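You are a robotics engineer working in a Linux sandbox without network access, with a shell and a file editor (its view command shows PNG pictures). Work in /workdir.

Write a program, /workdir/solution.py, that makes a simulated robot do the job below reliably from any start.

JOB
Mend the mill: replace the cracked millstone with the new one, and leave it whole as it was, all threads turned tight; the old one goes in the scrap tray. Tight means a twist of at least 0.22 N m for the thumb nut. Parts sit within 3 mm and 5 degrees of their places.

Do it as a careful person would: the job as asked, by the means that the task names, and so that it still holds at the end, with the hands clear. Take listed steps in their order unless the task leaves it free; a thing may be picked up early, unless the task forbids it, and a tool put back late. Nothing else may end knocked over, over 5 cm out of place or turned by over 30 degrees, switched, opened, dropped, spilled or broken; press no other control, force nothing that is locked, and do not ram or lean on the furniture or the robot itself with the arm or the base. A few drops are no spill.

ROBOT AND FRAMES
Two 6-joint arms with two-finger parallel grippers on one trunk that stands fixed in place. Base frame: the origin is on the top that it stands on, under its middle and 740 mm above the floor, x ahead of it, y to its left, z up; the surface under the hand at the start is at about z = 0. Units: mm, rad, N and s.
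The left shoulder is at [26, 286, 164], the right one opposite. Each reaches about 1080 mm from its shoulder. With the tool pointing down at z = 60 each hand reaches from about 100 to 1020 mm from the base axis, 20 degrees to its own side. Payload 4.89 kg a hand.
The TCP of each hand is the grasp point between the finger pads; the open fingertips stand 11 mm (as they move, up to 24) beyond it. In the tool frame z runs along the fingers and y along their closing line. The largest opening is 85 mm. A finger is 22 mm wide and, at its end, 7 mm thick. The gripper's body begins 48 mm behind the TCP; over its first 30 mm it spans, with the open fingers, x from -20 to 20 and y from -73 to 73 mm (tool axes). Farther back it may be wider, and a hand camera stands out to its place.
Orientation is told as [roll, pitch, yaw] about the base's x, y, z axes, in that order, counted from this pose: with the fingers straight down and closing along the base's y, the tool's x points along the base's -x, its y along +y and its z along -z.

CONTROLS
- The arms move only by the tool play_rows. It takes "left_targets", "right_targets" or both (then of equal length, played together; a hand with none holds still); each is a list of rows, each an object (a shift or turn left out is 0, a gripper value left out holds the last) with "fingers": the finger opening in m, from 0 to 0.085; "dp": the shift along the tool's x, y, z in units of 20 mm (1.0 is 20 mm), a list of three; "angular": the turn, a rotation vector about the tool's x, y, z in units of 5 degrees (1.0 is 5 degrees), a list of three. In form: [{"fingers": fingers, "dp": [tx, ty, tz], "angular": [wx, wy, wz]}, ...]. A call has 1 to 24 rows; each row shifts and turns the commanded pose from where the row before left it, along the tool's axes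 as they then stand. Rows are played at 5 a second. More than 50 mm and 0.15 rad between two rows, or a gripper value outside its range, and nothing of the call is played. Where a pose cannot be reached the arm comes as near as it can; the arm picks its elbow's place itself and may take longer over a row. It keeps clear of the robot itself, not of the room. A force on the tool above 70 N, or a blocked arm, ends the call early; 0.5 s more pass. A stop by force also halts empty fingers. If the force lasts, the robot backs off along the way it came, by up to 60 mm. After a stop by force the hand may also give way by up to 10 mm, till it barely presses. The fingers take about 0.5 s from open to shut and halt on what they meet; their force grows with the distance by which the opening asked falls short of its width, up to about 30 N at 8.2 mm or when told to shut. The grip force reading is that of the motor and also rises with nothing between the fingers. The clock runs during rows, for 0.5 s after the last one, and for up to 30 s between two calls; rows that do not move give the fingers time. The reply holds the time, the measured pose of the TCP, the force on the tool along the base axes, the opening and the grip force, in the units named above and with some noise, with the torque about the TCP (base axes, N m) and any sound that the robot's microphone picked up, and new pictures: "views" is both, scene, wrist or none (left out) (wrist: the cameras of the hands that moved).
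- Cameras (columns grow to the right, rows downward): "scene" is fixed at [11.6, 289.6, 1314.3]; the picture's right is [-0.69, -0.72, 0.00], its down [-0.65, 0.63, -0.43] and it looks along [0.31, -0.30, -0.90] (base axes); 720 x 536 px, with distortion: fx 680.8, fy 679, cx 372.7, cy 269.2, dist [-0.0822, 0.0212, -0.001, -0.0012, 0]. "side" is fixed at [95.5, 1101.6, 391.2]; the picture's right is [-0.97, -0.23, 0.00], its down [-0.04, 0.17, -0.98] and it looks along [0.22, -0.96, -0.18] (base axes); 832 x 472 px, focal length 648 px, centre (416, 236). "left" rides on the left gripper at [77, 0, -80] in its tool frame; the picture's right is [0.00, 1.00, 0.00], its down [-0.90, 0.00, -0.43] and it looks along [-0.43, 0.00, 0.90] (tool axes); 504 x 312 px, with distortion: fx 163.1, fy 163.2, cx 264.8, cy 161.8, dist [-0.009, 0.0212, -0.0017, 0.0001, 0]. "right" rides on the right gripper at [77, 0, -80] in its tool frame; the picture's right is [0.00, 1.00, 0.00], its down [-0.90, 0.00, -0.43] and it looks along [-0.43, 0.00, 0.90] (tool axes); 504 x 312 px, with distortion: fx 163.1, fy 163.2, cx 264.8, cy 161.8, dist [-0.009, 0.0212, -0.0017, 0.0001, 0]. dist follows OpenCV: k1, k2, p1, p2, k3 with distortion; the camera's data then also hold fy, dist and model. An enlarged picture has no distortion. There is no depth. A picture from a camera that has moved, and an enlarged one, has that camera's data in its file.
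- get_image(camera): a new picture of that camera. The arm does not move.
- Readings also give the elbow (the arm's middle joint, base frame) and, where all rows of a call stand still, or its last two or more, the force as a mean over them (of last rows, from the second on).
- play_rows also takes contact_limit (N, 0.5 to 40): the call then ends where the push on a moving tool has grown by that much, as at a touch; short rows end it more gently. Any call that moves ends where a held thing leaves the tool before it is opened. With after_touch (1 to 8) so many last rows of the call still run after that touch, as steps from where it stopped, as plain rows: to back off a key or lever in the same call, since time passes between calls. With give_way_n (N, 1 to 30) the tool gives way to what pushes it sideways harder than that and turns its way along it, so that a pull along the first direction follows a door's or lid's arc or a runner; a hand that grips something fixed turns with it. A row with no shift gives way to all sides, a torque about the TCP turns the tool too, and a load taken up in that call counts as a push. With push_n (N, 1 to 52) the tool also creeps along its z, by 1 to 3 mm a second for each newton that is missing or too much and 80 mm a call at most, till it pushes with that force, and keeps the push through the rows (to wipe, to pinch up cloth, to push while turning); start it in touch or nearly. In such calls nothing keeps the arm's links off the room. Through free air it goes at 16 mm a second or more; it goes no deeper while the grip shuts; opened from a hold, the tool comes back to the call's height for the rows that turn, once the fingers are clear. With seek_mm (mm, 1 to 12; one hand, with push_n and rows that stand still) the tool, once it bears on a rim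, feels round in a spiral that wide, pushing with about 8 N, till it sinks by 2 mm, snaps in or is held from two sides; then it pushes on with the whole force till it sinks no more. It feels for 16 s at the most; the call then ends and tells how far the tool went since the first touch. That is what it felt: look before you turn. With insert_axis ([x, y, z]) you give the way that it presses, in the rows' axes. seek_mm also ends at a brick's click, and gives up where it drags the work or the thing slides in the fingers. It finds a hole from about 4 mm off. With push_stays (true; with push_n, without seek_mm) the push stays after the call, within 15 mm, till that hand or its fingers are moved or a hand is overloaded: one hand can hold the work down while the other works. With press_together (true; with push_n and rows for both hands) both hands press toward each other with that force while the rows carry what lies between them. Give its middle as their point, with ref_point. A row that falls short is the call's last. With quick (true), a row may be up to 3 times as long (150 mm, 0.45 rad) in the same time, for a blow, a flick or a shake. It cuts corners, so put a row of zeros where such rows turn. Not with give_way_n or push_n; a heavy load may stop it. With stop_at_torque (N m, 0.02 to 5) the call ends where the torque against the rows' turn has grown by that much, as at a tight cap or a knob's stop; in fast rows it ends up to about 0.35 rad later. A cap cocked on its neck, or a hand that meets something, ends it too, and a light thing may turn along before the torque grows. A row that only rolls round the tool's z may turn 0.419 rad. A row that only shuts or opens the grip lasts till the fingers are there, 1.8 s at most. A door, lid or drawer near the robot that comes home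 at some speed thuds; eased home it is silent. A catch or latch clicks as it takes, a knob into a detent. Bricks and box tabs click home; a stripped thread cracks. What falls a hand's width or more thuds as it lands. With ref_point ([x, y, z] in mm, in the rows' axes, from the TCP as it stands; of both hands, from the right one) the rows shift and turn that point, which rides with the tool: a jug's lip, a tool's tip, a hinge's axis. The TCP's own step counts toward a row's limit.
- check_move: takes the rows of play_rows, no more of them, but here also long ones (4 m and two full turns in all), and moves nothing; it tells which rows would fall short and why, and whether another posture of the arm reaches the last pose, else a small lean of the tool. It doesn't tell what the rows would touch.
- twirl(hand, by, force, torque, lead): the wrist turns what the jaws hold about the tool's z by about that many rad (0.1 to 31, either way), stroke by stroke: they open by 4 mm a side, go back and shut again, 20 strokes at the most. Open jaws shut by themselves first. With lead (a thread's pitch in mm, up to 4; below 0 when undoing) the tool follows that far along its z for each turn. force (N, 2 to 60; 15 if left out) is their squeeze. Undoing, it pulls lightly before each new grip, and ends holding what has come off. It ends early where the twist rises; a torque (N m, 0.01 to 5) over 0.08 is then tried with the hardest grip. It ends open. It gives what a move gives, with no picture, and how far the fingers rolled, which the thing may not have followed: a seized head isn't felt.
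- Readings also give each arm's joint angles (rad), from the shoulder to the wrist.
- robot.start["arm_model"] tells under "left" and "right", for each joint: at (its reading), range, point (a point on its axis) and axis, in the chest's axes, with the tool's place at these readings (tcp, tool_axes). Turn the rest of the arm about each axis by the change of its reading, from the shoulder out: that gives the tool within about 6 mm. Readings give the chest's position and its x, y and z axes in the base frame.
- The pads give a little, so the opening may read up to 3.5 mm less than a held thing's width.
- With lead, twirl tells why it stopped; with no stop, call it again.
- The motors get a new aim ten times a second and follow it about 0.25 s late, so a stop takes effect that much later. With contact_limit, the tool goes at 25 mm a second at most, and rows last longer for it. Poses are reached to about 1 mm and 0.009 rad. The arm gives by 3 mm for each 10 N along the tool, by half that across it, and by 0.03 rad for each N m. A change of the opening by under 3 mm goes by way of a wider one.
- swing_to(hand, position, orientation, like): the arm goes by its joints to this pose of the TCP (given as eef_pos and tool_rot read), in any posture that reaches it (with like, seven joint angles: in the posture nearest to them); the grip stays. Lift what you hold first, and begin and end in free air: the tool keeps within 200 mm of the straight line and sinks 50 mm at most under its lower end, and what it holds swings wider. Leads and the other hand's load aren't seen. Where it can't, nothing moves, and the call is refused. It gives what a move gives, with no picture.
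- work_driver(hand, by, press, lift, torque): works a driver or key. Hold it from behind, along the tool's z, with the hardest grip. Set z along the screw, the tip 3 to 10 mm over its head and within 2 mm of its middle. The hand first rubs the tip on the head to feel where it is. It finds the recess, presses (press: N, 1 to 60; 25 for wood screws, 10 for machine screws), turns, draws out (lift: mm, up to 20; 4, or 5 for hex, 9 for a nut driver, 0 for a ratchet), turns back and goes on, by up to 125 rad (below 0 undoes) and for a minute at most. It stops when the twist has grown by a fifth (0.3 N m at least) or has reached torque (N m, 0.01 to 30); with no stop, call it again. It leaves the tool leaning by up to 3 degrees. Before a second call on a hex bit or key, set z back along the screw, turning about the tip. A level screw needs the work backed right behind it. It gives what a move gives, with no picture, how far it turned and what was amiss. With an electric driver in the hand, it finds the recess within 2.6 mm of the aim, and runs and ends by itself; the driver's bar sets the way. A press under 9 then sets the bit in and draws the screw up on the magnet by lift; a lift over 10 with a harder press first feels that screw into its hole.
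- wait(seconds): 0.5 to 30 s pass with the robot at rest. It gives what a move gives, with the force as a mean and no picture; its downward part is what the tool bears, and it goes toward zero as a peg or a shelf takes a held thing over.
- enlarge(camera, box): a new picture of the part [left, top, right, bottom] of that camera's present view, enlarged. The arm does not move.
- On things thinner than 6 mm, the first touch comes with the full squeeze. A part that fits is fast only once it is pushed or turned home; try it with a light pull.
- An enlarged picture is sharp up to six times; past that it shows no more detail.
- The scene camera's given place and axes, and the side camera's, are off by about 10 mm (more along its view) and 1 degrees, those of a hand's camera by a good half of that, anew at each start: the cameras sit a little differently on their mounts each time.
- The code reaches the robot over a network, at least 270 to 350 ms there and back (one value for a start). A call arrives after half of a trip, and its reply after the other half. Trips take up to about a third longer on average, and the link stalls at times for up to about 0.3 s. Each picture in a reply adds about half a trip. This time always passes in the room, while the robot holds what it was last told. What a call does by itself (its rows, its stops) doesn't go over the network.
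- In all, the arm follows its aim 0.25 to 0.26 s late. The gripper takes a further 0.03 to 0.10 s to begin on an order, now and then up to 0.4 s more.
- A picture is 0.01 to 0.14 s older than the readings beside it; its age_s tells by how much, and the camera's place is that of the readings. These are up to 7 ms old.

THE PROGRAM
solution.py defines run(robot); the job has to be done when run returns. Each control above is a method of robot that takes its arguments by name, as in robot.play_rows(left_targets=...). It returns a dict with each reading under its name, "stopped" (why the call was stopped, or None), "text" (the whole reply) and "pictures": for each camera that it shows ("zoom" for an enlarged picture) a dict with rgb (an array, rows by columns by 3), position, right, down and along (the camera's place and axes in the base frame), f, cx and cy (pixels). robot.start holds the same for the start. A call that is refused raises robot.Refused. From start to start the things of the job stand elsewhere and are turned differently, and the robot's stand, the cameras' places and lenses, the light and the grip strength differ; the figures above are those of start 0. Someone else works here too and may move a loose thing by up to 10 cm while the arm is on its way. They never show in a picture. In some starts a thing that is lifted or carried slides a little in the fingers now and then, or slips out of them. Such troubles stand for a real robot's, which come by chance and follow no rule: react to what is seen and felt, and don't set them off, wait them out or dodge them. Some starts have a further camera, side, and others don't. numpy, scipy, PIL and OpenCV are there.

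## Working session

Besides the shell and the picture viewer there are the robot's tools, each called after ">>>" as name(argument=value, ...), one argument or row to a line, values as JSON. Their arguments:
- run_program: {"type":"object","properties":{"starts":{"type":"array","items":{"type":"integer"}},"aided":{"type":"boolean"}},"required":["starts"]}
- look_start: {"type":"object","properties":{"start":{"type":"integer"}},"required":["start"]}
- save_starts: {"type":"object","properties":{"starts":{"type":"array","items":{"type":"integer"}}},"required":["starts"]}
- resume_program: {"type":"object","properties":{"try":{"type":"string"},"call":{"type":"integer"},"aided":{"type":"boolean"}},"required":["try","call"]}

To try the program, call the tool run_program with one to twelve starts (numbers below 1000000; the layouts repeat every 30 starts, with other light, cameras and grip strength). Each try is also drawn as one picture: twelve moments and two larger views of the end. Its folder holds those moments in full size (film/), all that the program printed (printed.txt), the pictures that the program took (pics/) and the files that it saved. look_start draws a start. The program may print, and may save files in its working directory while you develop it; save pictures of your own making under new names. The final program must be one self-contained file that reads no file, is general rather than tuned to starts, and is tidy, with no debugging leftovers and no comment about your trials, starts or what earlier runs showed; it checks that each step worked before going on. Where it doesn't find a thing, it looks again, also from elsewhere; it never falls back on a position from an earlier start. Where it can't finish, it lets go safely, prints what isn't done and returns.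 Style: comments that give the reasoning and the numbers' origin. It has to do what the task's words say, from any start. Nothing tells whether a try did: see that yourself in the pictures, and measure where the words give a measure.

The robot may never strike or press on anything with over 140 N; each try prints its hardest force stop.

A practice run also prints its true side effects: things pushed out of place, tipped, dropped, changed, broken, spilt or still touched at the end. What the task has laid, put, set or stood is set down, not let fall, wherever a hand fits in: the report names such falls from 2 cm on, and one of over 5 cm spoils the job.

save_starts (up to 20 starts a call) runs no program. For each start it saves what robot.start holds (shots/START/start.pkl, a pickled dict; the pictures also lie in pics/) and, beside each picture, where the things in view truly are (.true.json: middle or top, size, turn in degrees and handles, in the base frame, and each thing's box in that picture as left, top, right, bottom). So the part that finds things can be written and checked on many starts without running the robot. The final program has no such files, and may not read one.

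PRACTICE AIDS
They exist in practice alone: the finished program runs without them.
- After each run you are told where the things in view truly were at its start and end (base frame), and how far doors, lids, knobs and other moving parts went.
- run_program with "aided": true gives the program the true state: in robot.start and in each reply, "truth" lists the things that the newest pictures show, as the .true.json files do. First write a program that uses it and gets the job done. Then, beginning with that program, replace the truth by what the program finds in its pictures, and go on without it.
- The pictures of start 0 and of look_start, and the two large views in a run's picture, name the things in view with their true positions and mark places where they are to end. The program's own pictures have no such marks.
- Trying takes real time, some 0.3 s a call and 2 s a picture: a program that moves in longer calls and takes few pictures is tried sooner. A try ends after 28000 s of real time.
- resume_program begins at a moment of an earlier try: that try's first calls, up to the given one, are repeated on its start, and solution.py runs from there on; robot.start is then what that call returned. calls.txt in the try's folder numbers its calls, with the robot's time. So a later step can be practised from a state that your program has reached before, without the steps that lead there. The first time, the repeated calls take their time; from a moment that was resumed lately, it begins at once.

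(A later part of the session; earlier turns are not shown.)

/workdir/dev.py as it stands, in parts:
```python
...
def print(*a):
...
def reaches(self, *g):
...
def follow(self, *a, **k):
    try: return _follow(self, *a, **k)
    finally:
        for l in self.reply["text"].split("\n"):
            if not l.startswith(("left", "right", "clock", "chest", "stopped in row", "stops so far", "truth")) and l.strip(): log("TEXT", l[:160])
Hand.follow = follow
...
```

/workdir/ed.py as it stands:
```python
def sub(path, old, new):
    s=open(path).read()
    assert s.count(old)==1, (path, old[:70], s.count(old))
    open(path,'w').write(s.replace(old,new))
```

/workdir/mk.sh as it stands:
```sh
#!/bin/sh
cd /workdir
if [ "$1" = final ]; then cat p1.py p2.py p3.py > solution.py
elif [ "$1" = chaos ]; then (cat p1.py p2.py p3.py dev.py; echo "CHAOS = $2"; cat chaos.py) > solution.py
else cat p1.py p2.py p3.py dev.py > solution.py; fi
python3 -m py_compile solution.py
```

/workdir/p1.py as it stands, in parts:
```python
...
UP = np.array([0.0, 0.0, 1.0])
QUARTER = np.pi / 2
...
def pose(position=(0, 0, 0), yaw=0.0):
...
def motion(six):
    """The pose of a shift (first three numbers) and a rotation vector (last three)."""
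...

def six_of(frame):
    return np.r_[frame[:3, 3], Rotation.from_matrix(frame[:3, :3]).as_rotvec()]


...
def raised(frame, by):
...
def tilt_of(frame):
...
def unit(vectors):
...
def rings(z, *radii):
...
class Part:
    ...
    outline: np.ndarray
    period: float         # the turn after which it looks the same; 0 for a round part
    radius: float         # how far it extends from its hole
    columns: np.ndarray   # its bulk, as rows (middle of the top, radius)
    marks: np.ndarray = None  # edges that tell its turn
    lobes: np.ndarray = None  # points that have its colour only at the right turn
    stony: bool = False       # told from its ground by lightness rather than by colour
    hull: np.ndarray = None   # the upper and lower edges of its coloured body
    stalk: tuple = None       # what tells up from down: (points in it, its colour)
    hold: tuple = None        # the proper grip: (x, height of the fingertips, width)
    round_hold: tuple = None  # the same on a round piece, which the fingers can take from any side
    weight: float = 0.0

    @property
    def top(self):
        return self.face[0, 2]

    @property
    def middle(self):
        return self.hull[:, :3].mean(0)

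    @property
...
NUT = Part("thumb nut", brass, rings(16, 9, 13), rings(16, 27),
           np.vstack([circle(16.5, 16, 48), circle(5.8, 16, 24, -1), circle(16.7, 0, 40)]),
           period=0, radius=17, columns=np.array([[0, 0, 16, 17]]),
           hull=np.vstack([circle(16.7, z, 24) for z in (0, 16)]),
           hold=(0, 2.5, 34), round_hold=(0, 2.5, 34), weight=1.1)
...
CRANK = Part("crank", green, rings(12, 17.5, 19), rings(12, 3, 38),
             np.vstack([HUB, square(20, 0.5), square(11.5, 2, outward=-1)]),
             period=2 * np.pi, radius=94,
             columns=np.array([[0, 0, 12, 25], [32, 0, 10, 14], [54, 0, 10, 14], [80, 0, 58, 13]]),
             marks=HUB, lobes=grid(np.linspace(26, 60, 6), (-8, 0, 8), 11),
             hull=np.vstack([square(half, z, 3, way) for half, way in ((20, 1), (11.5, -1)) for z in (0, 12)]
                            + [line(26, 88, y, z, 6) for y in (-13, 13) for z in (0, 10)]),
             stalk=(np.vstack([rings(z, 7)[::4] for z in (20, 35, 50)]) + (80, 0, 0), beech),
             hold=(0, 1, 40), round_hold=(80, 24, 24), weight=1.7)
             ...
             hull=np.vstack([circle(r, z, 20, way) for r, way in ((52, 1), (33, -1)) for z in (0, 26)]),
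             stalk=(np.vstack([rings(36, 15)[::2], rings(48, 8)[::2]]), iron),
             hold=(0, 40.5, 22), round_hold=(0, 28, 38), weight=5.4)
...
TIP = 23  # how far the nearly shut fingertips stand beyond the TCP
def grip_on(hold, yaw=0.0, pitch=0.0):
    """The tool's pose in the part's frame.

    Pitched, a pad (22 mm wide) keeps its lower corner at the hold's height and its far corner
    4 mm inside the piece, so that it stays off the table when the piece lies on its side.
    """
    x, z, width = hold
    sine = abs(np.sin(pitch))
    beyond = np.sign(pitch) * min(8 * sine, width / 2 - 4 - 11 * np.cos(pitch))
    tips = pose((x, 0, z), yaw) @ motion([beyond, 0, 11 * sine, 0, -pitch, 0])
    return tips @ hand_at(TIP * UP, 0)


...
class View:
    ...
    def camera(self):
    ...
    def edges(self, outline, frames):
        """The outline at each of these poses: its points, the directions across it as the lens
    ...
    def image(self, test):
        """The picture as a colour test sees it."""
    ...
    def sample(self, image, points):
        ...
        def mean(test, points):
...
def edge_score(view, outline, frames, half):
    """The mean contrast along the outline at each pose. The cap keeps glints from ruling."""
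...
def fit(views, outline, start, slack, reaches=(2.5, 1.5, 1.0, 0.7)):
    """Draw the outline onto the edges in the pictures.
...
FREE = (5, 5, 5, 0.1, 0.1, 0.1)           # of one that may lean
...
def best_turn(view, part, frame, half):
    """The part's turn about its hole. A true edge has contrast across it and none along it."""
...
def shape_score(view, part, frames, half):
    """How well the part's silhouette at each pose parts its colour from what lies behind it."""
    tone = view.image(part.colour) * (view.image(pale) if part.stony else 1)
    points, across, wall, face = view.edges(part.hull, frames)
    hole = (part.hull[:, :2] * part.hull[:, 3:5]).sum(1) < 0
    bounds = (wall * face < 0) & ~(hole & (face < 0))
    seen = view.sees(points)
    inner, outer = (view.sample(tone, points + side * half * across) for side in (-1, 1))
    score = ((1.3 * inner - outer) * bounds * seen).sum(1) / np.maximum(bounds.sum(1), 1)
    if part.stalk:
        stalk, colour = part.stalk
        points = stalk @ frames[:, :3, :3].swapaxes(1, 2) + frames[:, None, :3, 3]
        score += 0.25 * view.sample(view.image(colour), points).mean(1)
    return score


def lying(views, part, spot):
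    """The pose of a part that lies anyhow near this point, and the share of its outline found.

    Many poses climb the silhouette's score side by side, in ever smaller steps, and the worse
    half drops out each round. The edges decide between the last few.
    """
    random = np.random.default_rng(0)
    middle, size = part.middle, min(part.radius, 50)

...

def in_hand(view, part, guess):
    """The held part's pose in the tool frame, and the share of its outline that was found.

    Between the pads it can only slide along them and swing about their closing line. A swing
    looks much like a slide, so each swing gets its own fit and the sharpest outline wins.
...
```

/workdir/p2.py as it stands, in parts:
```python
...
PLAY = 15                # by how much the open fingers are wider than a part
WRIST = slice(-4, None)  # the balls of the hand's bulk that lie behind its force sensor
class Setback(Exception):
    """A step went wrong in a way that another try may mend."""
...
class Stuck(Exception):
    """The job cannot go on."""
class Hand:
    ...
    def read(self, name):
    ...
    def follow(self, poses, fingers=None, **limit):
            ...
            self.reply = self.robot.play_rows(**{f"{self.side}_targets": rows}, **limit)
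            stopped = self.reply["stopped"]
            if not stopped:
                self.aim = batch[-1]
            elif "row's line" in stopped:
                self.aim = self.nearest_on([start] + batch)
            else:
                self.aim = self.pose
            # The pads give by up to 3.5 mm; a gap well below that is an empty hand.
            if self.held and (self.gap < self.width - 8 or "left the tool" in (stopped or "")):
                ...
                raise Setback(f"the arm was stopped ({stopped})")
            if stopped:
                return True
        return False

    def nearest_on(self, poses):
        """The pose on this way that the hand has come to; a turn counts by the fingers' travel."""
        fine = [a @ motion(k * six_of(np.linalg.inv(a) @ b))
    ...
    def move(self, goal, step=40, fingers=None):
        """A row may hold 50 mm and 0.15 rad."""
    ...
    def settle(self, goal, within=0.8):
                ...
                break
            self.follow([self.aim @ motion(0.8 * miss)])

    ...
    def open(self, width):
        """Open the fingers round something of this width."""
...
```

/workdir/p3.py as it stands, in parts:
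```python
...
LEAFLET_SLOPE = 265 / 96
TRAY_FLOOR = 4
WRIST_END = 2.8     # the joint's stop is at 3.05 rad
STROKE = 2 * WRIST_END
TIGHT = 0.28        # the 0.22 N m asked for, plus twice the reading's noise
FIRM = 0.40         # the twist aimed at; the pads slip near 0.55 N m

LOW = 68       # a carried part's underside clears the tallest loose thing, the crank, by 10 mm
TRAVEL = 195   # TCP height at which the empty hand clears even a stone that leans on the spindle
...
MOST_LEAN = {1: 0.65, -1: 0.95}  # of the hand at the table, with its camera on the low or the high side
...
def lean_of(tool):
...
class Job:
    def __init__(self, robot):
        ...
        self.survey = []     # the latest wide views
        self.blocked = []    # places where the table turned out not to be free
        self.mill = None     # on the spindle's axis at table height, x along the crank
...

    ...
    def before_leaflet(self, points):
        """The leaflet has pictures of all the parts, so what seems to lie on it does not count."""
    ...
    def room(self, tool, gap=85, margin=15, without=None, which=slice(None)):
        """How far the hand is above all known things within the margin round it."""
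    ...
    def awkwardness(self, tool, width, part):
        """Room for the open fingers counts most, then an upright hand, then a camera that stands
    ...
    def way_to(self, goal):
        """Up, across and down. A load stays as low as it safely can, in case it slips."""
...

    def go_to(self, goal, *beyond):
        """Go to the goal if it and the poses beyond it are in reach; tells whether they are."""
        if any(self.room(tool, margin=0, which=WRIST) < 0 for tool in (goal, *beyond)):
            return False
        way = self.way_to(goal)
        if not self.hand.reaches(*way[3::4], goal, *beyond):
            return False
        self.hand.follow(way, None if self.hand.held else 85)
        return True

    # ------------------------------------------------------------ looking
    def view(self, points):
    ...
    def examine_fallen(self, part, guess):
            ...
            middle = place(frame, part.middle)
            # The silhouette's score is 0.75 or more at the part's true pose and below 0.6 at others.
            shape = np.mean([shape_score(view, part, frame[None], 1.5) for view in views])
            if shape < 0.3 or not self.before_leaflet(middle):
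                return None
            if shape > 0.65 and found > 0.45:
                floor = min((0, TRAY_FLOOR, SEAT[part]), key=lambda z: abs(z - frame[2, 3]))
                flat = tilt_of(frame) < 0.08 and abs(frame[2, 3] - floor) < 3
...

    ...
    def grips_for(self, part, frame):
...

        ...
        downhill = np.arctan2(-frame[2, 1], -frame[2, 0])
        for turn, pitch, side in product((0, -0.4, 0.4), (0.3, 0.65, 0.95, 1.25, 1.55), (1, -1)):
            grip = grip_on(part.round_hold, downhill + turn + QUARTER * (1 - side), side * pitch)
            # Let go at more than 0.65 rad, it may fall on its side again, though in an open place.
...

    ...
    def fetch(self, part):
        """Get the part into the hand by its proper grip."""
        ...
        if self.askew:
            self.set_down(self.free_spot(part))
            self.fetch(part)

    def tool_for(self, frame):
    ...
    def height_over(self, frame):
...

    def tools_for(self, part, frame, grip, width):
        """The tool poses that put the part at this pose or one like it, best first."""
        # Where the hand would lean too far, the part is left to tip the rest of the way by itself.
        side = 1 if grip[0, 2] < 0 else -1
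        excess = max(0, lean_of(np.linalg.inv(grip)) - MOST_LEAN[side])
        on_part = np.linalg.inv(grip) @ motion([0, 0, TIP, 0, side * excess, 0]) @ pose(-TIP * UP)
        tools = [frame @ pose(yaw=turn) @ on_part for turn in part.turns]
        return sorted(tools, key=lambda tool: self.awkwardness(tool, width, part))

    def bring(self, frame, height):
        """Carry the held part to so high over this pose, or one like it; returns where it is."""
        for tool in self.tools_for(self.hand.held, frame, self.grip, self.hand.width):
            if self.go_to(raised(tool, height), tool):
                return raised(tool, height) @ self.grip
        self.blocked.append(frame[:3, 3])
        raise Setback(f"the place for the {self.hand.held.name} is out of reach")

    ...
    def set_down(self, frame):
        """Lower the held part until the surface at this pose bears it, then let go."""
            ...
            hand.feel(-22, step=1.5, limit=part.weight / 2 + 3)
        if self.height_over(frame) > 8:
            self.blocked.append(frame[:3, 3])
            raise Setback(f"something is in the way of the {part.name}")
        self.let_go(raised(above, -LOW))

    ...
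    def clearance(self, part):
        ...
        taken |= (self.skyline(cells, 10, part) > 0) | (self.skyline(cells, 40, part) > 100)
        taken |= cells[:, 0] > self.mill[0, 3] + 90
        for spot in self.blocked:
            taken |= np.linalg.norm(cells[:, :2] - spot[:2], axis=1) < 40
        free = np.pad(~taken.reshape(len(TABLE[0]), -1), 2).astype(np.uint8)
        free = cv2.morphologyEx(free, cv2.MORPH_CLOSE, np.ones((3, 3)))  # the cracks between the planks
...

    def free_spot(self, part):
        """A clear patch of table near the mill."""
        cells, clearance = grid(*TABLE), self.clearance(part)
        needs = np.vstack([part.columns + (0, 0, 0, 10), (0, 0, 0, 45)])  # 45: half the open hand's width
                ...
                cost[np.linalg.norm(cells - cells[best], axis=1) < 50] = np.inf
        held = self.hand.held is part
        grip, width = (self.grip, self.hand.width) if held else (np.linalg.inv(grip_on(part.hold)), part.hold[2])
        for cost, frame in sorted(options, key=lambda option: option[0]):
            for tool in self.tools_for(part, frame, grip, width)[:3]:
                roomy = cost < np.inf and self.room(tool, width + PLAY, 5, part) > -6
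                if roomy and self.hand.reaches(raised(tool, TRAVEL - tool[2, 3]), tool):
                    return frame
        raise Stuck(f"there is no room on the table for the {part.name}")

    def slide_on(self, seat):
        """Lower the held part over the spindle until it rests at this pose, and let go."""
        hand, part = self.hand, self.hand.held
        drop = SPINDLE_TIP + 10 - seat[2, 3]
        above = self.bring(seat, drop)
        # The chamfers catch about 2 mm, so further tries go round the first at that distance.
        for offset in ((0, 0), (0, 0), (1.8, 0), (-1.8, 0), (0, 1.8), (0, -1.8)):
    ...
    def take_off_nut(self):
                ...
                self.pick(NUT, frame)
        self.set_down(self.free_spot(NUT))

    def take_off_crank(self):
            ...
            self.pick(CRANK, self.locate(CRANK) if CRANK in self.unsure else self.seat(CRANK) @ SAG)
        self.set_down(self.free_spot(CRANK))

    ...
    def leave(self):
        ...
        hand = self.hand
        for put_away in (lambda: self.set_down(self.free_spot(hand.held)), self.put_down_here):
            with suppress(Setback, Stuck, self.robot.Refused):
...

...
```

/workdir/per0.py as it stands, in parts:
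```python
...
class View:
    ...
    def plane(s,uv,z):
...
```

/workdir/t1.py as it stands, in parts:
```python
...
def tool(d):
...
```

```bash
cd /workdir && python3 - <<'EOF'
from ed import sub
sub('p1.py','''    stalk: tuple = None       # what tells up from down: (points in it, its colour)
''','''    stalk: tuple = None       # the round piece that tells up from down: (axis points, radius, colour)
''')
sub('p1.py','''stalk=(np.vstack([rings(z, 7)[::4] for z in (20, 35, 50)]) + (80, 0, 0), beech),''','''stalk=(np.linspace((80, 0, 20), (80, 0, 52), 5), 11, beech),''')
sub('p1.py','''stalk=(np.vstack([rings(36, 15)[::2], rings(48, 8)[::2]]), iron),''','''stalk=(np.linspace((0, 0, 28), (0, 0, 36), 3), 19, iron),''')
sub('p1.py','''        stalk, colour = part.stalk
        points = stalk @ frames[:, :3, :3].swapaxes(1, 2) + frames[:, None, :3, 3]
        score += 0.25 * view.sample(view.image(colour), points).mean(1)
''','''        axis, radius, colour = part.stalk
        points = axis @ frames[:, :3, :3].swapaxes(1, 2) + frames[:, None, :3, 3]
        across = unit(np.cross(frames[:, None, :3, 2], view.camera[:3, 3] - points))
        for way in (across, -across):
            inner, outer = (view.sample(view.image(colour), points + (radius + side * half) * way)
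                            for side in (-1, 1))
            score += 0.2 * (1.3 * inner - outer).mean(1)
''')
sub('p1.py','''        return self.hull[:, :3].mean(0)
''','''        return (self.hull[:, :3].min(0) + self.hull[:, :3].max(0)) / 2
''')
s=open('p1.py').read()
a=s.index('def lying('); b=s.index('def in_hand(')
s=s[:a]+'''def climb(views, part, frames, steps):
    """Many poses climb the silhouette's score side by side; the worse half drops out at each step."""
    random, size = np.random.default_rng(0), min(part.radius, 50)

    def scores(frames, half):
        return sum(shape_score(view, part, frames, half) for view in views)

    for step in steps:
        half, count = np.clip(step, 1.5, 6), len(frames)
        score = scores(frames, half)
        for _ in range(8):
            trials = np.tile(frames, (max(1, 256 // count), 1, 1))
            noise = random.normal(size=(len(trials), 6)) * step * random.random((len(trials), 1))
            trials = trials @ moves_about(part.middle, Rotation.from_rotvec(noise[:, 3:] / size * 1.5))
            trials[:, :3, 3] += noise[:, :3]
            frames, score = np.vstack([frames, trials]), np.r_[score, scores(trials, half)]
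            best = score.reshape(-1, count).argmax(0) * count + np.arange(count)
            frames, score = frames[best], score[best]
        frames = frames[np.argsort(-score)[:count // 2]]
    return frames


def lying(views, part, spot):
    """The pose of a part that lies anyhow near this point, and the share of its outline found."""
    random, size = np.random.default_rng(0), min(part.radius, 50)
    frames = moves_about(np.zeros(3), Rotation.from_quat(random.normal(size=(1024, 4))))
    # The point may be the part's middle or lie anywhere out to its edges.
    anchors = part.middle + (random.choice(part.hull[:, :3], 1024) - part.middle) * random.random((1024, 1))
    frames[:, :3, 3] = spot - (frames[:, :3, :3] @ anchors[..., None])[..., 0] + random.normal(0, size / 6, (1024, 3))
    frames = climb(views, part, frames, np.geomspace(size / 4, 2, 6))
    # From above, a pose looks much like itself turned over, or mirrored in a level plane.
    mirrored = np.diag([1, 1, -1, 1]) @ frames @ np.diag([1, -1, 1, 1])
    mirrored[:, 2, 3] += 2 * (frames @ np.r_[part.middle, 1])[:, 2]
    flips = moves_about(part.middle, Rotation.from_quat(np.eye(4)))
    frames = (np.vstack([frames, mirrored])[:, None] @ flips).reshape(-1, 4, 4)

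    fits, outline = [], np.vstack([part.outline, part.hull])
    for frame in climb(views, part, frames, np.geomspace(size / 8, 0.7, 4)):
        # The nut's two faces are alike, and a stone shows which way its hub points only from the side.
        if part is not CRANK and tilt_of(frame) > (2.0 if part.stony else QUARTER):
            frame = frame @ flips[0]
        if part.stony:
            frame, _ = fit(views, part.hull, frame, FREE, (2.5, 1.5))
            frame = best_turn(min(views, key=lambda view: view.tool[:3, 2] @ frame[:3, 2]), part, frame, 1.0)
        fits.append(fit(views, outline, frame, FREE))
    frames = np.array([frame for frame, _ in fits])
    merit = sum(shape_score(view, part, frames, 1.5) + 3 * edge_score(view, outline, frames, 0.7) for view in views)
    return fits[merit.argmax()]


'''+s[b:]
open('p1.py','w').write(s)
sub('p1.py','''def six_of(frame):''','''def moves_about(point, rotations):
    """A stack of poses that turn about this point."""
    result = np.tile(np.eye(4), (len(rotations), 1, 1))
    result[:, :3, :3], result[:, :3, 3] = rotations.as_matrix(), point - rotations.apply(point)
    return result


def six_of(frame):''')
EOF
export OMP_NUM_THREADS=1 OPENBLAS_NUM_THREADS=1; time python3 t8.py bad runs/018_start* runs/021_start*
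```

```text
018_start8 v22 crank tilt 93: err [ -9.2 -47.9  17.2] dtilt -13 f0.51 s0.60 7.5s BAD
018_start8 v25 crank tilt 93: err [93.2 98.5 32.3] dtilt 21 f0.36 s0.34 7.3s FAR
018_start8 v28 crank tilt 93: err [ 93.8 115.6  30.8] dtilt 25 f0.46 s0.41 7.9s FAR
018_start8 v31 crank tilt 93: err [105.  384.   35.3] dtilt 11 f0.41 s0.27 8.1s FAR
021_start4 v30 crank tilt 91: err [282.4 241.9 108.5] dtilt -31 f0.32 s0.21 7.9s FAR
good 64 bad 1 min f 0.55 min s 0.50
real	4m4.571s
user	7m28.700s
sys	0m1.325s
```

```bash
cd /workdir && export OMP_NUM_THREADS=1 OPENBLAS_NUM_THREADS=1; python3 t8.py all runs/017_start* runs/018_start* runs/021_start* > t8.out; sort -k3,3 -s t8.out | awk '{$1=substr($1,3);print}' | cut -c1-95 | awk 'NR%2==1 || !/crank/'
```

```text
od 65 bad 1 min f 0.55 min s 0.50
8_start5 v17 crank tilt 91: err [ 0.8 -0.6 1.1] dtilt -2 f0.60 s1.00 7.9s
8_start5 v27 crank tilt 91: err [ 0.8 -0.3 -0.3] dtilt -1 f0.64 s0.91 7.6s
8_start5 v37 crank tilt 91: err [ 0.2 -0.5 -0.3] dtilt 0 f0.69 s0.98 8.3s
8_start5 v47 crank tilt 91: err [ 0.6 -0.1 -1.7] dtilt 0 f0.68 s0.99 6.8s
8_start6 v17 crank tilt 91: err [ 1.4 0.9 -1.7] dtilt -0 f0.60 s0.90 7.4s
8_start6 v27 crank tilt 91: err [ 1.2 1. -1.5] dtilt 0 f0.63 s0.89 6.8s
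8_start6 v74 crank tilt 0: err [ 0. -1.6 -2.2] dtilt 3 f0.79 s0.97 4.6s
8_start8 v25 crank tilt 93: err [93.2 98.5 32.3] dtilt 21 f0.36 s0.34 4.6s FAR
8_start8 v31 crank tilt 93: err [105. 384. 35.3] dtilt 11 f0.41 s0.27 8.9s FAR
1_start4 v25 crank tilt 91: err [-0.6 0.3 0.2] dtilt -0 f0.67 s0.86 5.7s
1_start4 v33 crank tilt 91: err [-0.5 0. -0. ] dtilt 0 f0.64 s0.93 5.3s
1_start4 v43 crank tilt 0: err [0.5 0. 1.1] dtilt 1 f0.80 s1.02 6.4s
1_start4 v53 crank tilt 91: err [-0.9 -0.2 -1.7] dtilt -0 f0.68 s1.06 8.6s
1_start4 v63 crank tilt 0: err [0.8 0.7 2.4] dtilt 1 f0.83 s0.94 8.4s
1_start5 v25 crank tilt 0: err [ 0.4 -0.3 -0.2] dtilt 1 f0.88 s1.07 8.2s
1_start5 v35 crank tilt 153: err [-0.1 -0.5 1.8] dtilt -3 f0.79 s0.94 7.9s
1_start5 v45 crank tilt 153: err [-0.2 -0.2 1.1] dtilt -2 f0.74 s0.96 9.6s
1_start5 v55 crank tilt 153: err [ 0.1 -0.2 0.1] dtilt -2 f0.79 s0.96 7.8s
1_start6 v12 crank tilt 91: err [0.1 0.5 0.2] dtilt -0 f0.59 s1.11 7.1s
1_start6 v22 crank tilt 91: err [0.2 0.3 0.4] dtilt -1 f0.55 s1.14 6.8s
1_start6 v32 crank tilt 91: err [ 0.5 -0.5 -1.6] dtilt -1 f0.59 s1.17 8.0s
1_start6 v42 crank tilt 91: err [ 0.5 -0.9 -0.4] dtilt -1 f0.59 s1.11 8.6s
1_start6 v61 crank tilt 30: err [-0.6 -0.3 -0.7] dtilt 1 f0.81 s1.11 7.0s
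1_start6 v71 crank tilt 91: err [-0.8 -0.9 -1.6] dtilt -0 f0.66 s1.05 8.4s
1_start6 v81 crank tilt 91: err [-0.8 -0.3 0.6] dtilt -1 f0.67 s1.07 8.6s
1_start8 v22 crank tilt 115: err [-0.2 -0.1 -1. ] dtilt 0 f0.77 s1.20 9.5s
1_start8 v32 crank tilt 115: err [-0. -0.4 -1.4] dtilt 0 f0.75 s1.18 7.8s
1_start8 v42 crank tilt 115: err [-0.4 0.2 -1.2] dtilt 0 f0.71 s1.18 7.4s
1_start8 v50 crank tilt 115: err [-0.1 -0.2 -1.2] dtilt 0 f0.73 s1.18 7.2s
1_start8 v58 crank tilt 115: err [ 0.2 0.2 -1.6] dtilt 0 f0.75 s1.20 6.1s
7_start17 v19 new tilt 0: err [-0.4 0.2 -0.2] dtilt 0 f0.82 s0.76 9.0s
8_start6 v47 new tilt 13: err [-0.2 -0.5 -0.2] dtilt -1 f0.72 s0.62 10.6s
8_start6 v52 new tilt 28: err [0. 0. 1.2] dtilt -0 f0.83 s0.50 9.8s
8_start6 v57 new tilt 0: err [-0.5 0.4 -0.5] dtilt 0 f0.90 s0.72 6.3s
8_start6 v62 new tilt 54: err [-0.1 0.3 0.1] dtilt -0 f0.78 s0.98 7.7s
8_start6 v67 new tilt 0: err [-0.2 -0.1 0.2] dtilt 0 f0.86 s0.70 5.3s
8_start5 v11 nut tilt 0: err [0.2 0.5 0.2] dtilt 3 f0.87 s0.84 4.8s
8_start8 v11 nut tilt 0: err [-0.4 -0.1 -0.7] dtilt 2 f0.80 s0.93 2.9s
8_start8 v16 nut tilt 0: err [-0.4 -0.1 -0.6] dtilt 1 f0.76 s0.91 3.0s
```

```bash
cd /workdir && grep -n -E " 6(6[5-9]|7[0-9]|8[0-2])\.[0-9]" runs/021_start4/calls.txt | cut -c1-220; head -3 runs/021_start4/calls.txt | cut -c1-200
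```

```text
397:397 665.6 s play_rows
398:398 666.9 s play_rows
399:399 667.4 s check_move
400:400 667.7 s check_move
401:401 668.0 s check_move
402:402 671.4 s play_rows
403:403 677.0 s play_rows
404:404 679.4 s play_rows
405:405 680.6 s play_rows
406:406 682.0 s play_rows
407:407 682.4 s check_move
1 1.3 s play_rows
2 3.2 s play_rows
3 4.9 s play_rows
```

```bash
cd /workdir && cat > solution.py <<'EOF'
import numpy as np
def run(robot):
    print(robot.start["text"][:150])
    d=np.array([0,0,0.]); 
    from scipy.spatial.transform import Rotation as R
    M=R.from_euler("xyz",robot.start["right_tool_rot"]).as_matrix()@np.diag([-1,1,-1.])
    dn=(M.T@np.array([0,0,-1.]))
    print("CHECK",robot.check_move(right_targets=[{"dp":(dn*1).tolist()}]*3)["text"][:700])
    for k in range(2):
        r=robot.play_rows(right_targets=[{"dp":(dn*0.15).tolist()}]*8,contact_limit=7.7)
        print("STOPPED",r["stopped"],r["right_eef_pos"],r["right_ft_force"]); print([l[:300] for l in r["text"].split("\n") if not l.startswith(("left_","right_","chest"))], [k for k in r if not k.startswith(("left","right"))])
EOF
```

```text
(no output)
```

>>> resume_program(
  try="021_start4",
  call=403,
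)

```text
start 4: the program ran to its end; ended at 682 s after 3 calls; force stops 0; side effects: fm crank is still touched; picture: runs/022_start4/film.png
truly, at the start (base frame, mm): new millstone middle [215.0, 246.0, 25.0], turned -175.0 degrees; mill crank middle [321.0, 4.0, 113.0], turned -90.0 degrees; thumb nut middle [320.0, 40.0, 104.0], turned -90.0 degrees; cracked millstone middle [320.0, 40.0, 71.0], turned -90.0 degrees; scrap tray top [324.0, -225.0, 4.0], turned -66.0 degrees; press spindle middle [380.0, 365.0, 56.0], turned -90.0 degrees; leaflet middle [575.0, -37.0, 133.0], turned -88.0 degrees; spindle holder middle [380.0, 365.0, 18.0], turned -90.0 degrees; pressing block middle [380.0, 470.0, 18.0], turned -90.0 degrees; leaflet middle [594.0, 660.0, 133.0], turned -90.0 degrees; scrap tray middle [324.0, -225.0, 13.0], turned -66.0 degrees; wing nut middle [286.0, 385.0, 12.0], turned -50.0 degrees; wing nut middle [286.0, 470.0, 12.0], turned -90.0 degrees
truly, at the end (base frame, mm): new millstone middle [320.0, 40.0, 71.0], turned -180.0 degrees; mill crank middle [127.0, 88.0, 53.0], turned -178.0 degrees; thumb nut middle [335.0, 195.0, 8.0], turned 148.0 degrees; cracked millstone middle [328.0, -223.0, 29.0], turned -66.0 degrees; scrap tray top [325.0, -225.0, 4.0], turned -66.0 degrees; wing nut middle [286.0, 385.0, 12.0], turned -50.0 degrees; scrap tray middle [325.0, -225.0, 13.0], turned -66.0 degrees; cross beam middle [196.0, 450.0, 14.0], turned -87.0 degrees; press spindle middle [380.0, 365.0, 56.0], turned -90.0 degrees; spindle holder middle [380.0, 365.0, 18.0], turned -90.0 degrees; wing nut middle [286.0, 470.0, 12.0], turned -90.0 degrees
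clock: 677.0
left_eef_pos: [-150.9, 713.3, 431.5]
left_tool_rot: [0.0, -0.003, 2.498]
left_ft_force: [-0.8, 0.9, 0.0]
left_torque: [0.0, -0.01, -0.04]
CHECK right hand would fall short: row 1, 2, 3 (row 1: the arm would meet the robot's body; short by 9.0 mm and 0.0 rad; no clear posture reaches the last pose from here; it does with the tool turned by [-0.192, 0.087, 0.157] rad about the base axes)
STOPPED None [85.8, 77.7, 65.1] [-0.8, 0.8, -2.0]
['clock: 680.2', "right hand out of reach, approached as far as the arm can: row 8 (row 8: the arm would meet the robot's body; short by 3.0 mm and 0.0 rad)", "right joints allow a turn about the tool's z of: [0.349, 0.0]"] ['stopped', 'text', 'clock', 'chest position', 'chest axes', 'pictures']
STOPPED None [85.8, 77.7, 65.1] [-0.6, -0.2, -1.8]
['clock: 681.6', "right hand out of reach, approached as far as the arm can: row 3 (row 3: the arm would meet the robot's body; short by 3.0 mm and 0.0 rad)", "right joints allow a turn about the tool's z of: [0.349, 0.0]"] ['stopped', 'text', 'clock', 'chest position', 'chest axes', 'pictures']
```

```bash
cd /workdir && python3 - <<'EOF'
from ed import sub
sub('p2.py','''            stopped = self.reply["stopped"]
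            if not stopped:
                self.aim = batch[-1]
            elif "row's line" in stopped:
                self.aim = self.nearest_on([start] + batch)
            else:
                self.aim = self.pose
''','''            stopped, short = self.reply["stopped"], "out of reach" in self.reply["text"]
            if not stopped and not short:
                self.aim = batch[-1]
            elif "row's line" in (stopped or ""):
                self.aim = self.nearest_on([start] + batch)
            else:
                self.aim = self.pose
''')
sub('p2.py','''            if stopped:
                return True
        return False
''','''            if stopped:
                return True
            if short:
                raise Setback("the arm cannot reach that far")
        return False
''')
sub('p2.py','''            self.follow([self.aim @ motion(0.8 * miss)])''','''            self.move(self.aim @ motion(0.8 * miss))''')
sub('p1.py','width / 2 - 4 - 11 * np.cos(pitch))','width / 2 - 4 - 11 * abs(np.cos(pitch)))')
sub('p3.py','''    def go_to(self, goal, *beyond):
        """Go to the goal if it and the poses beyond it are in reach; tells whether they are."""
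        if any(self.room(tool, margin=0, which=WRIST) < 0 for tool in (goal, *beyond)):
            return False
        way = self.way_to(goal)
        if not self.hand.reaches(*way[3::4], goal, *beyond):
            return False
        self.hand.follow(way, None if self.hand.held else 85)
        return True
''','''    def can_go(self, goal, *beyond):
        """Whether the goal and the poses beyond it are in reach, with the wrist clear of all things."""
        clear = all(self.room(tool, margin=0, which=WRIST) > 0 for tool in (goal, *beyond))
        return clear and self.hand.reaches(*self.way_to(goal)[3::4], goal, *beyond)

    def go_to(self, goal, *beyond):
        """Go to the goal if that can be done; tells whether it can."""
        possible = self.can_go(goal, *beyond)
        if possible:
            self.hand.follow(self.way_to(goal), None if self.hand.held else 85)
        return possible
''')
sub('p3.py','''            # The silhouette's score is 0.75 or more at the part's true pose and below 0.6 at others.
            shape = np.mean([shape_score(view, part, frame[None], 1.5) for view in views])
            if shape < 0.3 or not self.before_leaflet(middle):
                return None
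            if shape > 0.65 and found > 0.45:
''','''            shape = np.mean([shape_score(view, part, frame[None], 1.5) for view in views])
            if shape < 0.4 or not self.before_leaflet(middle):
                return None
            if shape + found > 1.25:  # 1.35 and more at the part's true pose, 1.1 at most at others
''')
sub('p3.py','''        for turn, pitch, side in product((0, -0.4, 0.4), (0.3, 0.65, 0.95, 1.25, 1.55), (1, -1)):
''','''        pitches = np.arange(0.35, min(tilt_of(frame) + 0.2, 2), 0.3)
        for turn, pitch, side in product((0, -0.4, 0.4), pitches, (1, -1)):
''')
sub('p3.py','''            self.set_down(self.free_spot(part))
            self.fetch(part)
''','''            self.set_aside()
            self.fetch(part)
''')
sub('p3.py','''    def tools_for(self, part, frame, grip, width):
        """The tool poses that put the part at this pose or one like it, best first."""
        # Where the hand would lean too far, the part is left to tip the rest of the way by itself.
        side = 1 if grip[0, 2] < 0 else -1
        excess = max(0, lean_of(np.linalg.inv(grip)) - MOST_LEAN[side])
        on_part = np.linalg.inv(grip) @ motion([0, 0, TIP, 0, side * excess, 0]) @ pose(-TIP * UP)
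        tools = [frame @ pose(yaw=turn) @ on_part for turn in part.turns]
        return sorted(tools, key=lambda tool: self.awkwardness(tool, width, part))
''','''    def tools_for(self, frame):
        """The tool poses that put the held part at this pose or one like it, best first."""
        part, on_part = self.hand.held, np.linalg.inv(self.grip)
        # Where the hand would lean too far, the part is left to tip the rest of the way by itself.
        side = 1 if self.grip[0, 2] < 0 else -1
        excess = max(0, lean_of(on_part) - MOST_LEAN[side])
        on_part = on_part @ motion([0, 0, TIP, 0, side * excess, 0]) @ pose(-TIP * UP)
        tools = [frame @ pose(yaw=turn) @ on_part for turn in part.turns]
        return sorted(tools, key=lambda tool: self.awkwardness(tool, self.hand.width, part))
''')
sub('p3.py','''        for tool in self.tools_for(self.hand.held, frame, self.grip, self.hand.width):
            if self.go_to(raised(tool, height), tool):
                return raised(tool, height) @ self.grip
        self.blocked.append(frame[:3, 3])
''','''        for tool in self.tools_for(frame):
            if self.go_to(raised(tool, height), tool):
                return raised(tool, height) @ self.grip
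''')
sub('p3.py','''        if self.height_over(frame) > 8:
            self.blocked.append(frame[:3, 3])
''','''        if self.height_over(frame) > 8:
''')
sub('p3.py','''        taken |= cells[:, 0] > self.mill[0, 3] + 90
        for spot in self.blocked:
            taken |= np.linalg.norm(cells[:, :2] - spot[:2], axis=1) < 40
''','''        taken |= cells[:, 0] > self.mill[0, 3] + 90
        for spot, radius in [(np.zeros(3), MAST_ROOM)] + [(spot[:3, 3], 30) for spot in self.blocked]:
            taken |= np.linalg.norm(cells - spot, axis=1) < radius
''')
sub('p3.py','''TRAY_FLOOR = 4
''','''MAST_ROOM = 110            # nearer to the robot's mast than this, the hand cannot work
TRAY_FLOOR = 4
''')
sub('p3.py','''    def free_spot(self, part):
        """A clear patch of table near the mill."""
        cells, clearance''','''    def free_spot(self):
        """A clear patch of table near the mill for the held part."""
        part = self.hand.held
        cells, clearance''')
sub('p3.py','''        held = self.hand.held is part
        grip, width = (self.grip, self.hand.width) if held else (np.linalg.inv(grip_on(part.hold)), part.hold[2])
        for cost, frame in sorted(options, key=lambda option: option[0]):
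            for tool in self.tools_for(part, frame, grip, width)[:3]:
                roomy = cost < np.inf and self.room(tool, width + PLAY, 5, part) > -6
                if roomy and self.hand.reaches(raised(tool, TRAVEL - tool[2, 3]), tool):
                    return frame
        raise Stuck(f"there is no room on the table for the {part.name}")
''','''        for cost, frame in sorted(options, key=lambda option: option[0]):
            tool = self.tools_for(frame)[0]
            roomy = cost < np.inf and self.room(tool, self.hand.width + PLAY, 5) > -6
            if roomy and self.can_go(raised(tool, LOW), tool):
                return frame
        raise Stuck(f"there is no room on the table for the {part.name}")

    def set_aside(self):
        spot = self.free_spot()
        self.blocked.append(spot)
        self.set_down(spot)
        self.blocked.pop()
''')
sub('p3.py','''        self.blocked = []    # places where the table turned out not to be free''','''        self.blocked = []    # places on the table where setting down has gone wrong''')
sub('p3.py','self.set_down(self.free_spot(NUT))','self.set_aside()')
sub('p3.py','self.set_down(self.free_spot(CRANK))','self.set_aside()')
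sub('p3.py','for put_away in (lambda: self.set_down(self.free_spot(hand.held)), self.put_down_here):','for put_away in (self.set_aside, self.put_down_here):')
sub('p3.py','FIRM = 0.40 ','FIRM = 0.38 ')
sub('dev.py','''if not l.startswith(("left", "right", "clock"''','''if not l.startswith(("left_", "right_", "right joints", "left joints", "clock"''')
EOF
./mk.sh chaos 'dict(n=2, p=0.7, d=(12,125), seed=0, parts=lambda: (CRANK,))' && echo ok
```

```text
ok
```

>>> run_program(
  starts=[4,5,8,9,12],
  aided=true,
)

```text
start 4: the program ran to its end; ended at 630 s after 367 calls; force stops 0; side effects: none; picture: runs/023_start4/film.png
truly, at the start (base frame, mm): new millstone middle [215.0, 246.0, 25.0], turned -175.0 degrees; mill crank middle [321.0, 4.0, 113.0], turned -90.0 degrees; thumb nut middle [320.0, 40.0, 104.0], turned -90.0 degrees; cracked millstone middle [320.0, 40.0, 71.0], turned -90.0 degrees; scrap tray top [324.0, -225.0, 4.0], turned -66.0 degrees; press spindle middle [380.0, 365.0, 56.0], turned -90.0 degrees; leaflet middle [575.0, -37.0, 133.0], turned -88.0 degrees; spindle holder middle [380.0, 365.0, 18.0], turned -90.0 degrees; pressing block middle [380.0, 470.0, 18.0], turned -90.0 degrees; leaflet middle [594.0, 660.0, 133.0], turned -90.0 degrees; scrap tray middle [324.0, -225.0, 13.0], turned -66.0 degrees; wing nut middle [286.0, 385.0, 12.0], turned -50.0 degrees; wing nut middle [286.0, 470.0, 12.0], turned -90.0 degrees
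truly, at the end (base frame, mm): new millstone middle [321.0, 40.0, 71.0], turned 180.0 degrees; mill crank middle [176.0, -263.0, 29.0], turned -37.0 degrees; thumb nut middle [349.0, 196.0, 8.0], turned 148.0 degrees; cracked millstone middle [328.0, -223.0, 29.0], turned -66.0 degrees; scrap tray top [325.0, -225.0, 4.0], turned -66.0 degrees; scrap tray middle [325.0, -225.0, 13.0], turned -66.0 degrees
Could not fit the crank: the crank slipped out of the fingers.
Could not fit the crank: the crank lies where the fingers cannot take it.
Could not fit the crank: the crank lies where the fingers cannot take it.
Could not fit the crank: the crank lies where the fingers cannot take it.
Could not fit the crank: the crank lies where the fingers cannot take it.
Could not fit the crank: the crank lies where the fingers cannot take it.
Could not fit the crank: the crank lies where the fingers cannot take it.
Could not fit the crank: the crank lies where the fingers cannot take it.
Stopped: eight tries failed. Not done: fit the crank, screw the thumb nut tight, check the mill.

start 5: the program ran to its end; ended at 524 s after 290 calls; force stops 0; side effects: none; picture: runs/023_start5/film.png
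truly, at the start (base frame, mm): new millstone middle [238.0, 88.0, 25.0], turned -31.0 degrees; mill crank middle [321.0, -96.0, 113.0], turned -90.0 degrees; thumb nut middle [321.0, -60.0, 104.0], turned -90.0 degrees; cracked millstone middle [321.0, -60.0, 71.0], turned -90.0 degrees; scrap tray top [259.0, -290.0, 4.0], turned -82.0 degrees; leaflet middle [546.0, -122.0, 133.0], turned -89.0 degrees; press spindle middle [380.0, 265.0, 56.0], turned -90.0 degrees; spindle holder middle [380.0, 265.0, 18.0], turned -90.0 degrees
truly, at the end (base frame, mm): new millstone middle [321.0, -60.0, 71.0], turned -29.0 degrees; mill crank middle [265.0, 121.0, 29.0], turned -95.0 degrees; thumb nut middle [353.0, 95.0, 8.0], turned 160.0 degrees; cracked millstone middle [259.0, -291.0, 29.0], turned -81.0 degrees; scrap tray top [259.0, -291.0, 4.0], turned -81.0 degrees; press spindle middle [380.0, 265.0, 56.0], turned -90.0 degrees; spindle holder middle [380.0, 265.0, 18.0], turned -90.0 degrees; wing nut middle [285.0, 285.0, 12.0], turned -50.0 degrees; leaflet middle [546.0, -122.0, 133.0], turned -89.0 degrees; cross beam middle [195.0, 350.0, 14.0], turned -87.0 degrees; wing nut middle [285.0, 370.0, 12.0], turned -90.0 degrees; pressing block middle [380.0, 370.0, 18.0], turned -90.0 degrees
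Could not take off the crank: the crank slipped out of the fingers.
Could not fit the crank: the crank slipped out of the fingers.
Could not fit the crank: the arm cannot reach that far.
Could not fit the crank: the arm cannot reach that far.
Could not fit the crank: the arm cannot reach that far.
Could not fit the crank: the arm cannot reach that far.
Could not fit the crank: the arm cannot reach that far.
Could not fit the crank: the arm cannot reach that far.
Could not fit the crank: the arm cannot reach that far.
Stopped: eight tries failed. Not done: fit the crank, screw the thumb nut tight, check the mill.

start 8: the program ran to its end; ended at 773 s after 432 calls; force stops 0; side effects: none; picture: runs/023_start8/film.png
truly, at the start (base frame, mm): new millstone middle [375.0, 190.0, 25.0], turned 95.0 degrees; mill crank middle [321.0, -46.0, 113.0], turned -90.0 degrees; thumb nut middle [320.0, -10.0, 104.0], turned -90.0 degrees; cracked millstone middle [320.0, -10.0, 71.0], turned -90.0 degrees; scrap tray top [280.0, -245.0, 4.0], turned -101.0 degrees; leaflet middle [572.0, 10.0, 133.0], turned -98.0 degrees; press spindle middle [380.0, 315.0, 56.0], turned -90.0 degrees; spindle holder middle [380.0, 315.0, 18.0], turned -90.0 degrees; scrap tray middle [280.0, -245.0, 13.0], turned -101.0 degrees
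truly, at the end (base frame, mm): new millstone middle [320.0, -10.0, 71.0], turned 90.0 degrees; mill crank middle [330.0, -169.0, 17.0], turned 108.0 degrees; thumb nut middle [165.0, -10.0, 8.0], turned 148.0 degrees; cracked millstone middle [291.0, -233.0, 29.0], turned -96.0 degrees; scrap tray top [312.0, -234.0, 4.0], turned -85.0 degrees; scrap tray middle [312.0, -234.0, 13.0], turned -85.0 degrees; leaflet middle [572.0, 10.0, 133.0], turned -98.0 degrees
Could not fit the crank: the crank slipped out of the fingers.
Could not fit the crank: the crank slipped out of the fingers.
Could not fit the crank: the fingers shut to 29 mm, which is not the crank.
Could not fit the crank: the fingers shut to 29 mm, which is not the crank.
Could not fit the crank: the fingers shut to 29 mm, which is not the crank.
Could not fit the crank: the fingers shut to 29 mm, which is not the crank.
Could not fit the crank: the crank slipped out of the fingers.
Could not fit the crank: the fingers met something over the crank.
Stopped: eight tries failed. Not done: fit the crank, screw the thumb nut tight, check the mill.

start 9: the program ran to its end; ended at 700 s after 421 calls; force stops 0; side effects: none; picture: runs/023_start9/film.png
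truly, at the start (base frame, mm): new millstone middle [317.0, 220.0, 25.0], turned 141.0 degrees; mill crank middle [371.0, 4.0, 113.0], turned -90.0 degrees; thumb nut middle [370.0, 40.0, 104.0], turned -90.0 degrees; cracked millstone middle [370.0, 40.0, 71.0], turned -90.0 degrees; scrap tray top [342.0, -199.0, 4.0], turned -56.0 degrees; press spindle middle [430.0, 365.0, 56.0], turned -90.0 degrees; leaflet middle [622.0, 83.0, 133.0], turned -96.0 degrees; spindle holder middle [430.0, 365.0, 18.0], turned -90.0 degrees; scrap tray middle [342.0, -199.0, 13.0], turned -56.0 degrees; pressing block middle [430.0, 470.0, 18.0], turned -90.0 degrees; wing nut middle [336.0, 385.0, 12.0], turned -50.0 degrees; wing nut middle [336.0, 470.0, 12.0], turned -90.0 degrees
truly, at the end (base frame, mm): new millstone middle [371.0, 40.0, 71.0], turned 180.0 degrees; mill crank middle [371.0, 4.0, 113.0], turned -90.0 degrees; thumb nut middle [370.0, 40.0, 104.0], turned 138.0 degrees; cracked millstone middle [351.0, -238.0, 29.0], turned -67.0 degrees; scrap tray top [349.0, -237.0, 4.0], turned -67.0 degrees; leaflet middle [622.0, 83.0, 133.0], turned -96.0 degrees; press spindle middle [430.0, 365.0, 56.0], turned -90.0 degrees; scrap tray middle [349.0, -237.0, 13.0], turned -67.0 degrees; spindle holder middle [430.0, 365.0, 18.0], turned -90.0 degrees
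Could not take off the crank: the crank slipped out of the fingers.
Could not fit the crank: the crank slipped out of the fingers.
Could not fit the crank: the fingers shut to 0 mm, which is not the crank.
The thumb nut is tight at 0.50 N m.
The mill is mended.

start 12: the program ran to its end; ended at 843 s after 498 calls; force stops 0; side effects: none; picture: runs/023_start12/film.png
truly, at the start (base frame, mm): new millstone middle [204.0, 174.0, 25.0], turned -51.0 degrees; mill crank middle [321.0, -46.0, 113.0], turned -90.0 degrees; thumb nut middle [320.0, -10.0, 104.0], turned -90.0 degrees; cracked millstone middle [320.0, -10.0, 71.0], turned -90.0 degrees; scrap tray top [325.0, -233.0, 4.0], turned -86.0 degrees; leaflet middle [567.0, 34.0, 133.0], turned -98.0 degrees; press spindle middle [380.0, 315.0, 56.0], turned -90.0 degrees; spindle holder middle [380.0, 315.0, 18.0], turned -90.0 degrees; scrap tray middle [325.0, -233.0, 13.0], turned -86.0 degrees; pressing block middle [380.0, 420.0, 18.0], turned -90.0 degrees
truly, at the end (base frame, mm): new millstone middle [321.0, -10.0, 71.0], turned -90.0 degrees; mill crank middle [320.0, -47.0, 113.0], turned -92.0 degrees; thumb nut middle [320.0, -10.0, 104.0], turned 131.0 degrees; cracked millstone middle [325.0, -232.0, 29.0], turned -86.0 degrees; scrap tray top [326.0, -233.0, 4.0], turned -86.0 degrees; leaflet middle [567.0, 34.0, 133.0], turned -98.0 degrees; scrap tray middle [326.0, -233.0, 13.0], turned -86.0 degrees; press spindle middle [380.0, 315.0, 56.0], turned -90.0 degrees; spindle holder middle [380.0, 315.0, 18.0], turned -90.0 degrees
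Could not take off the crank: the crank slipped out of the fingers.
Could not fit the crank: the fingers met something over the crank.
Could not fit the crank: the crank slipped out of the fingers.
Could not fit the crank: the fingers met something over the crank.
Could not fit the crank: the fingers met something over the crank.
Could not fit the crank: the fingers met something over the crank.
Could not fit the crank: the fingers met something over the crank.
The thumb nut is tight at 0.45 N m.
The mill is mended.
```

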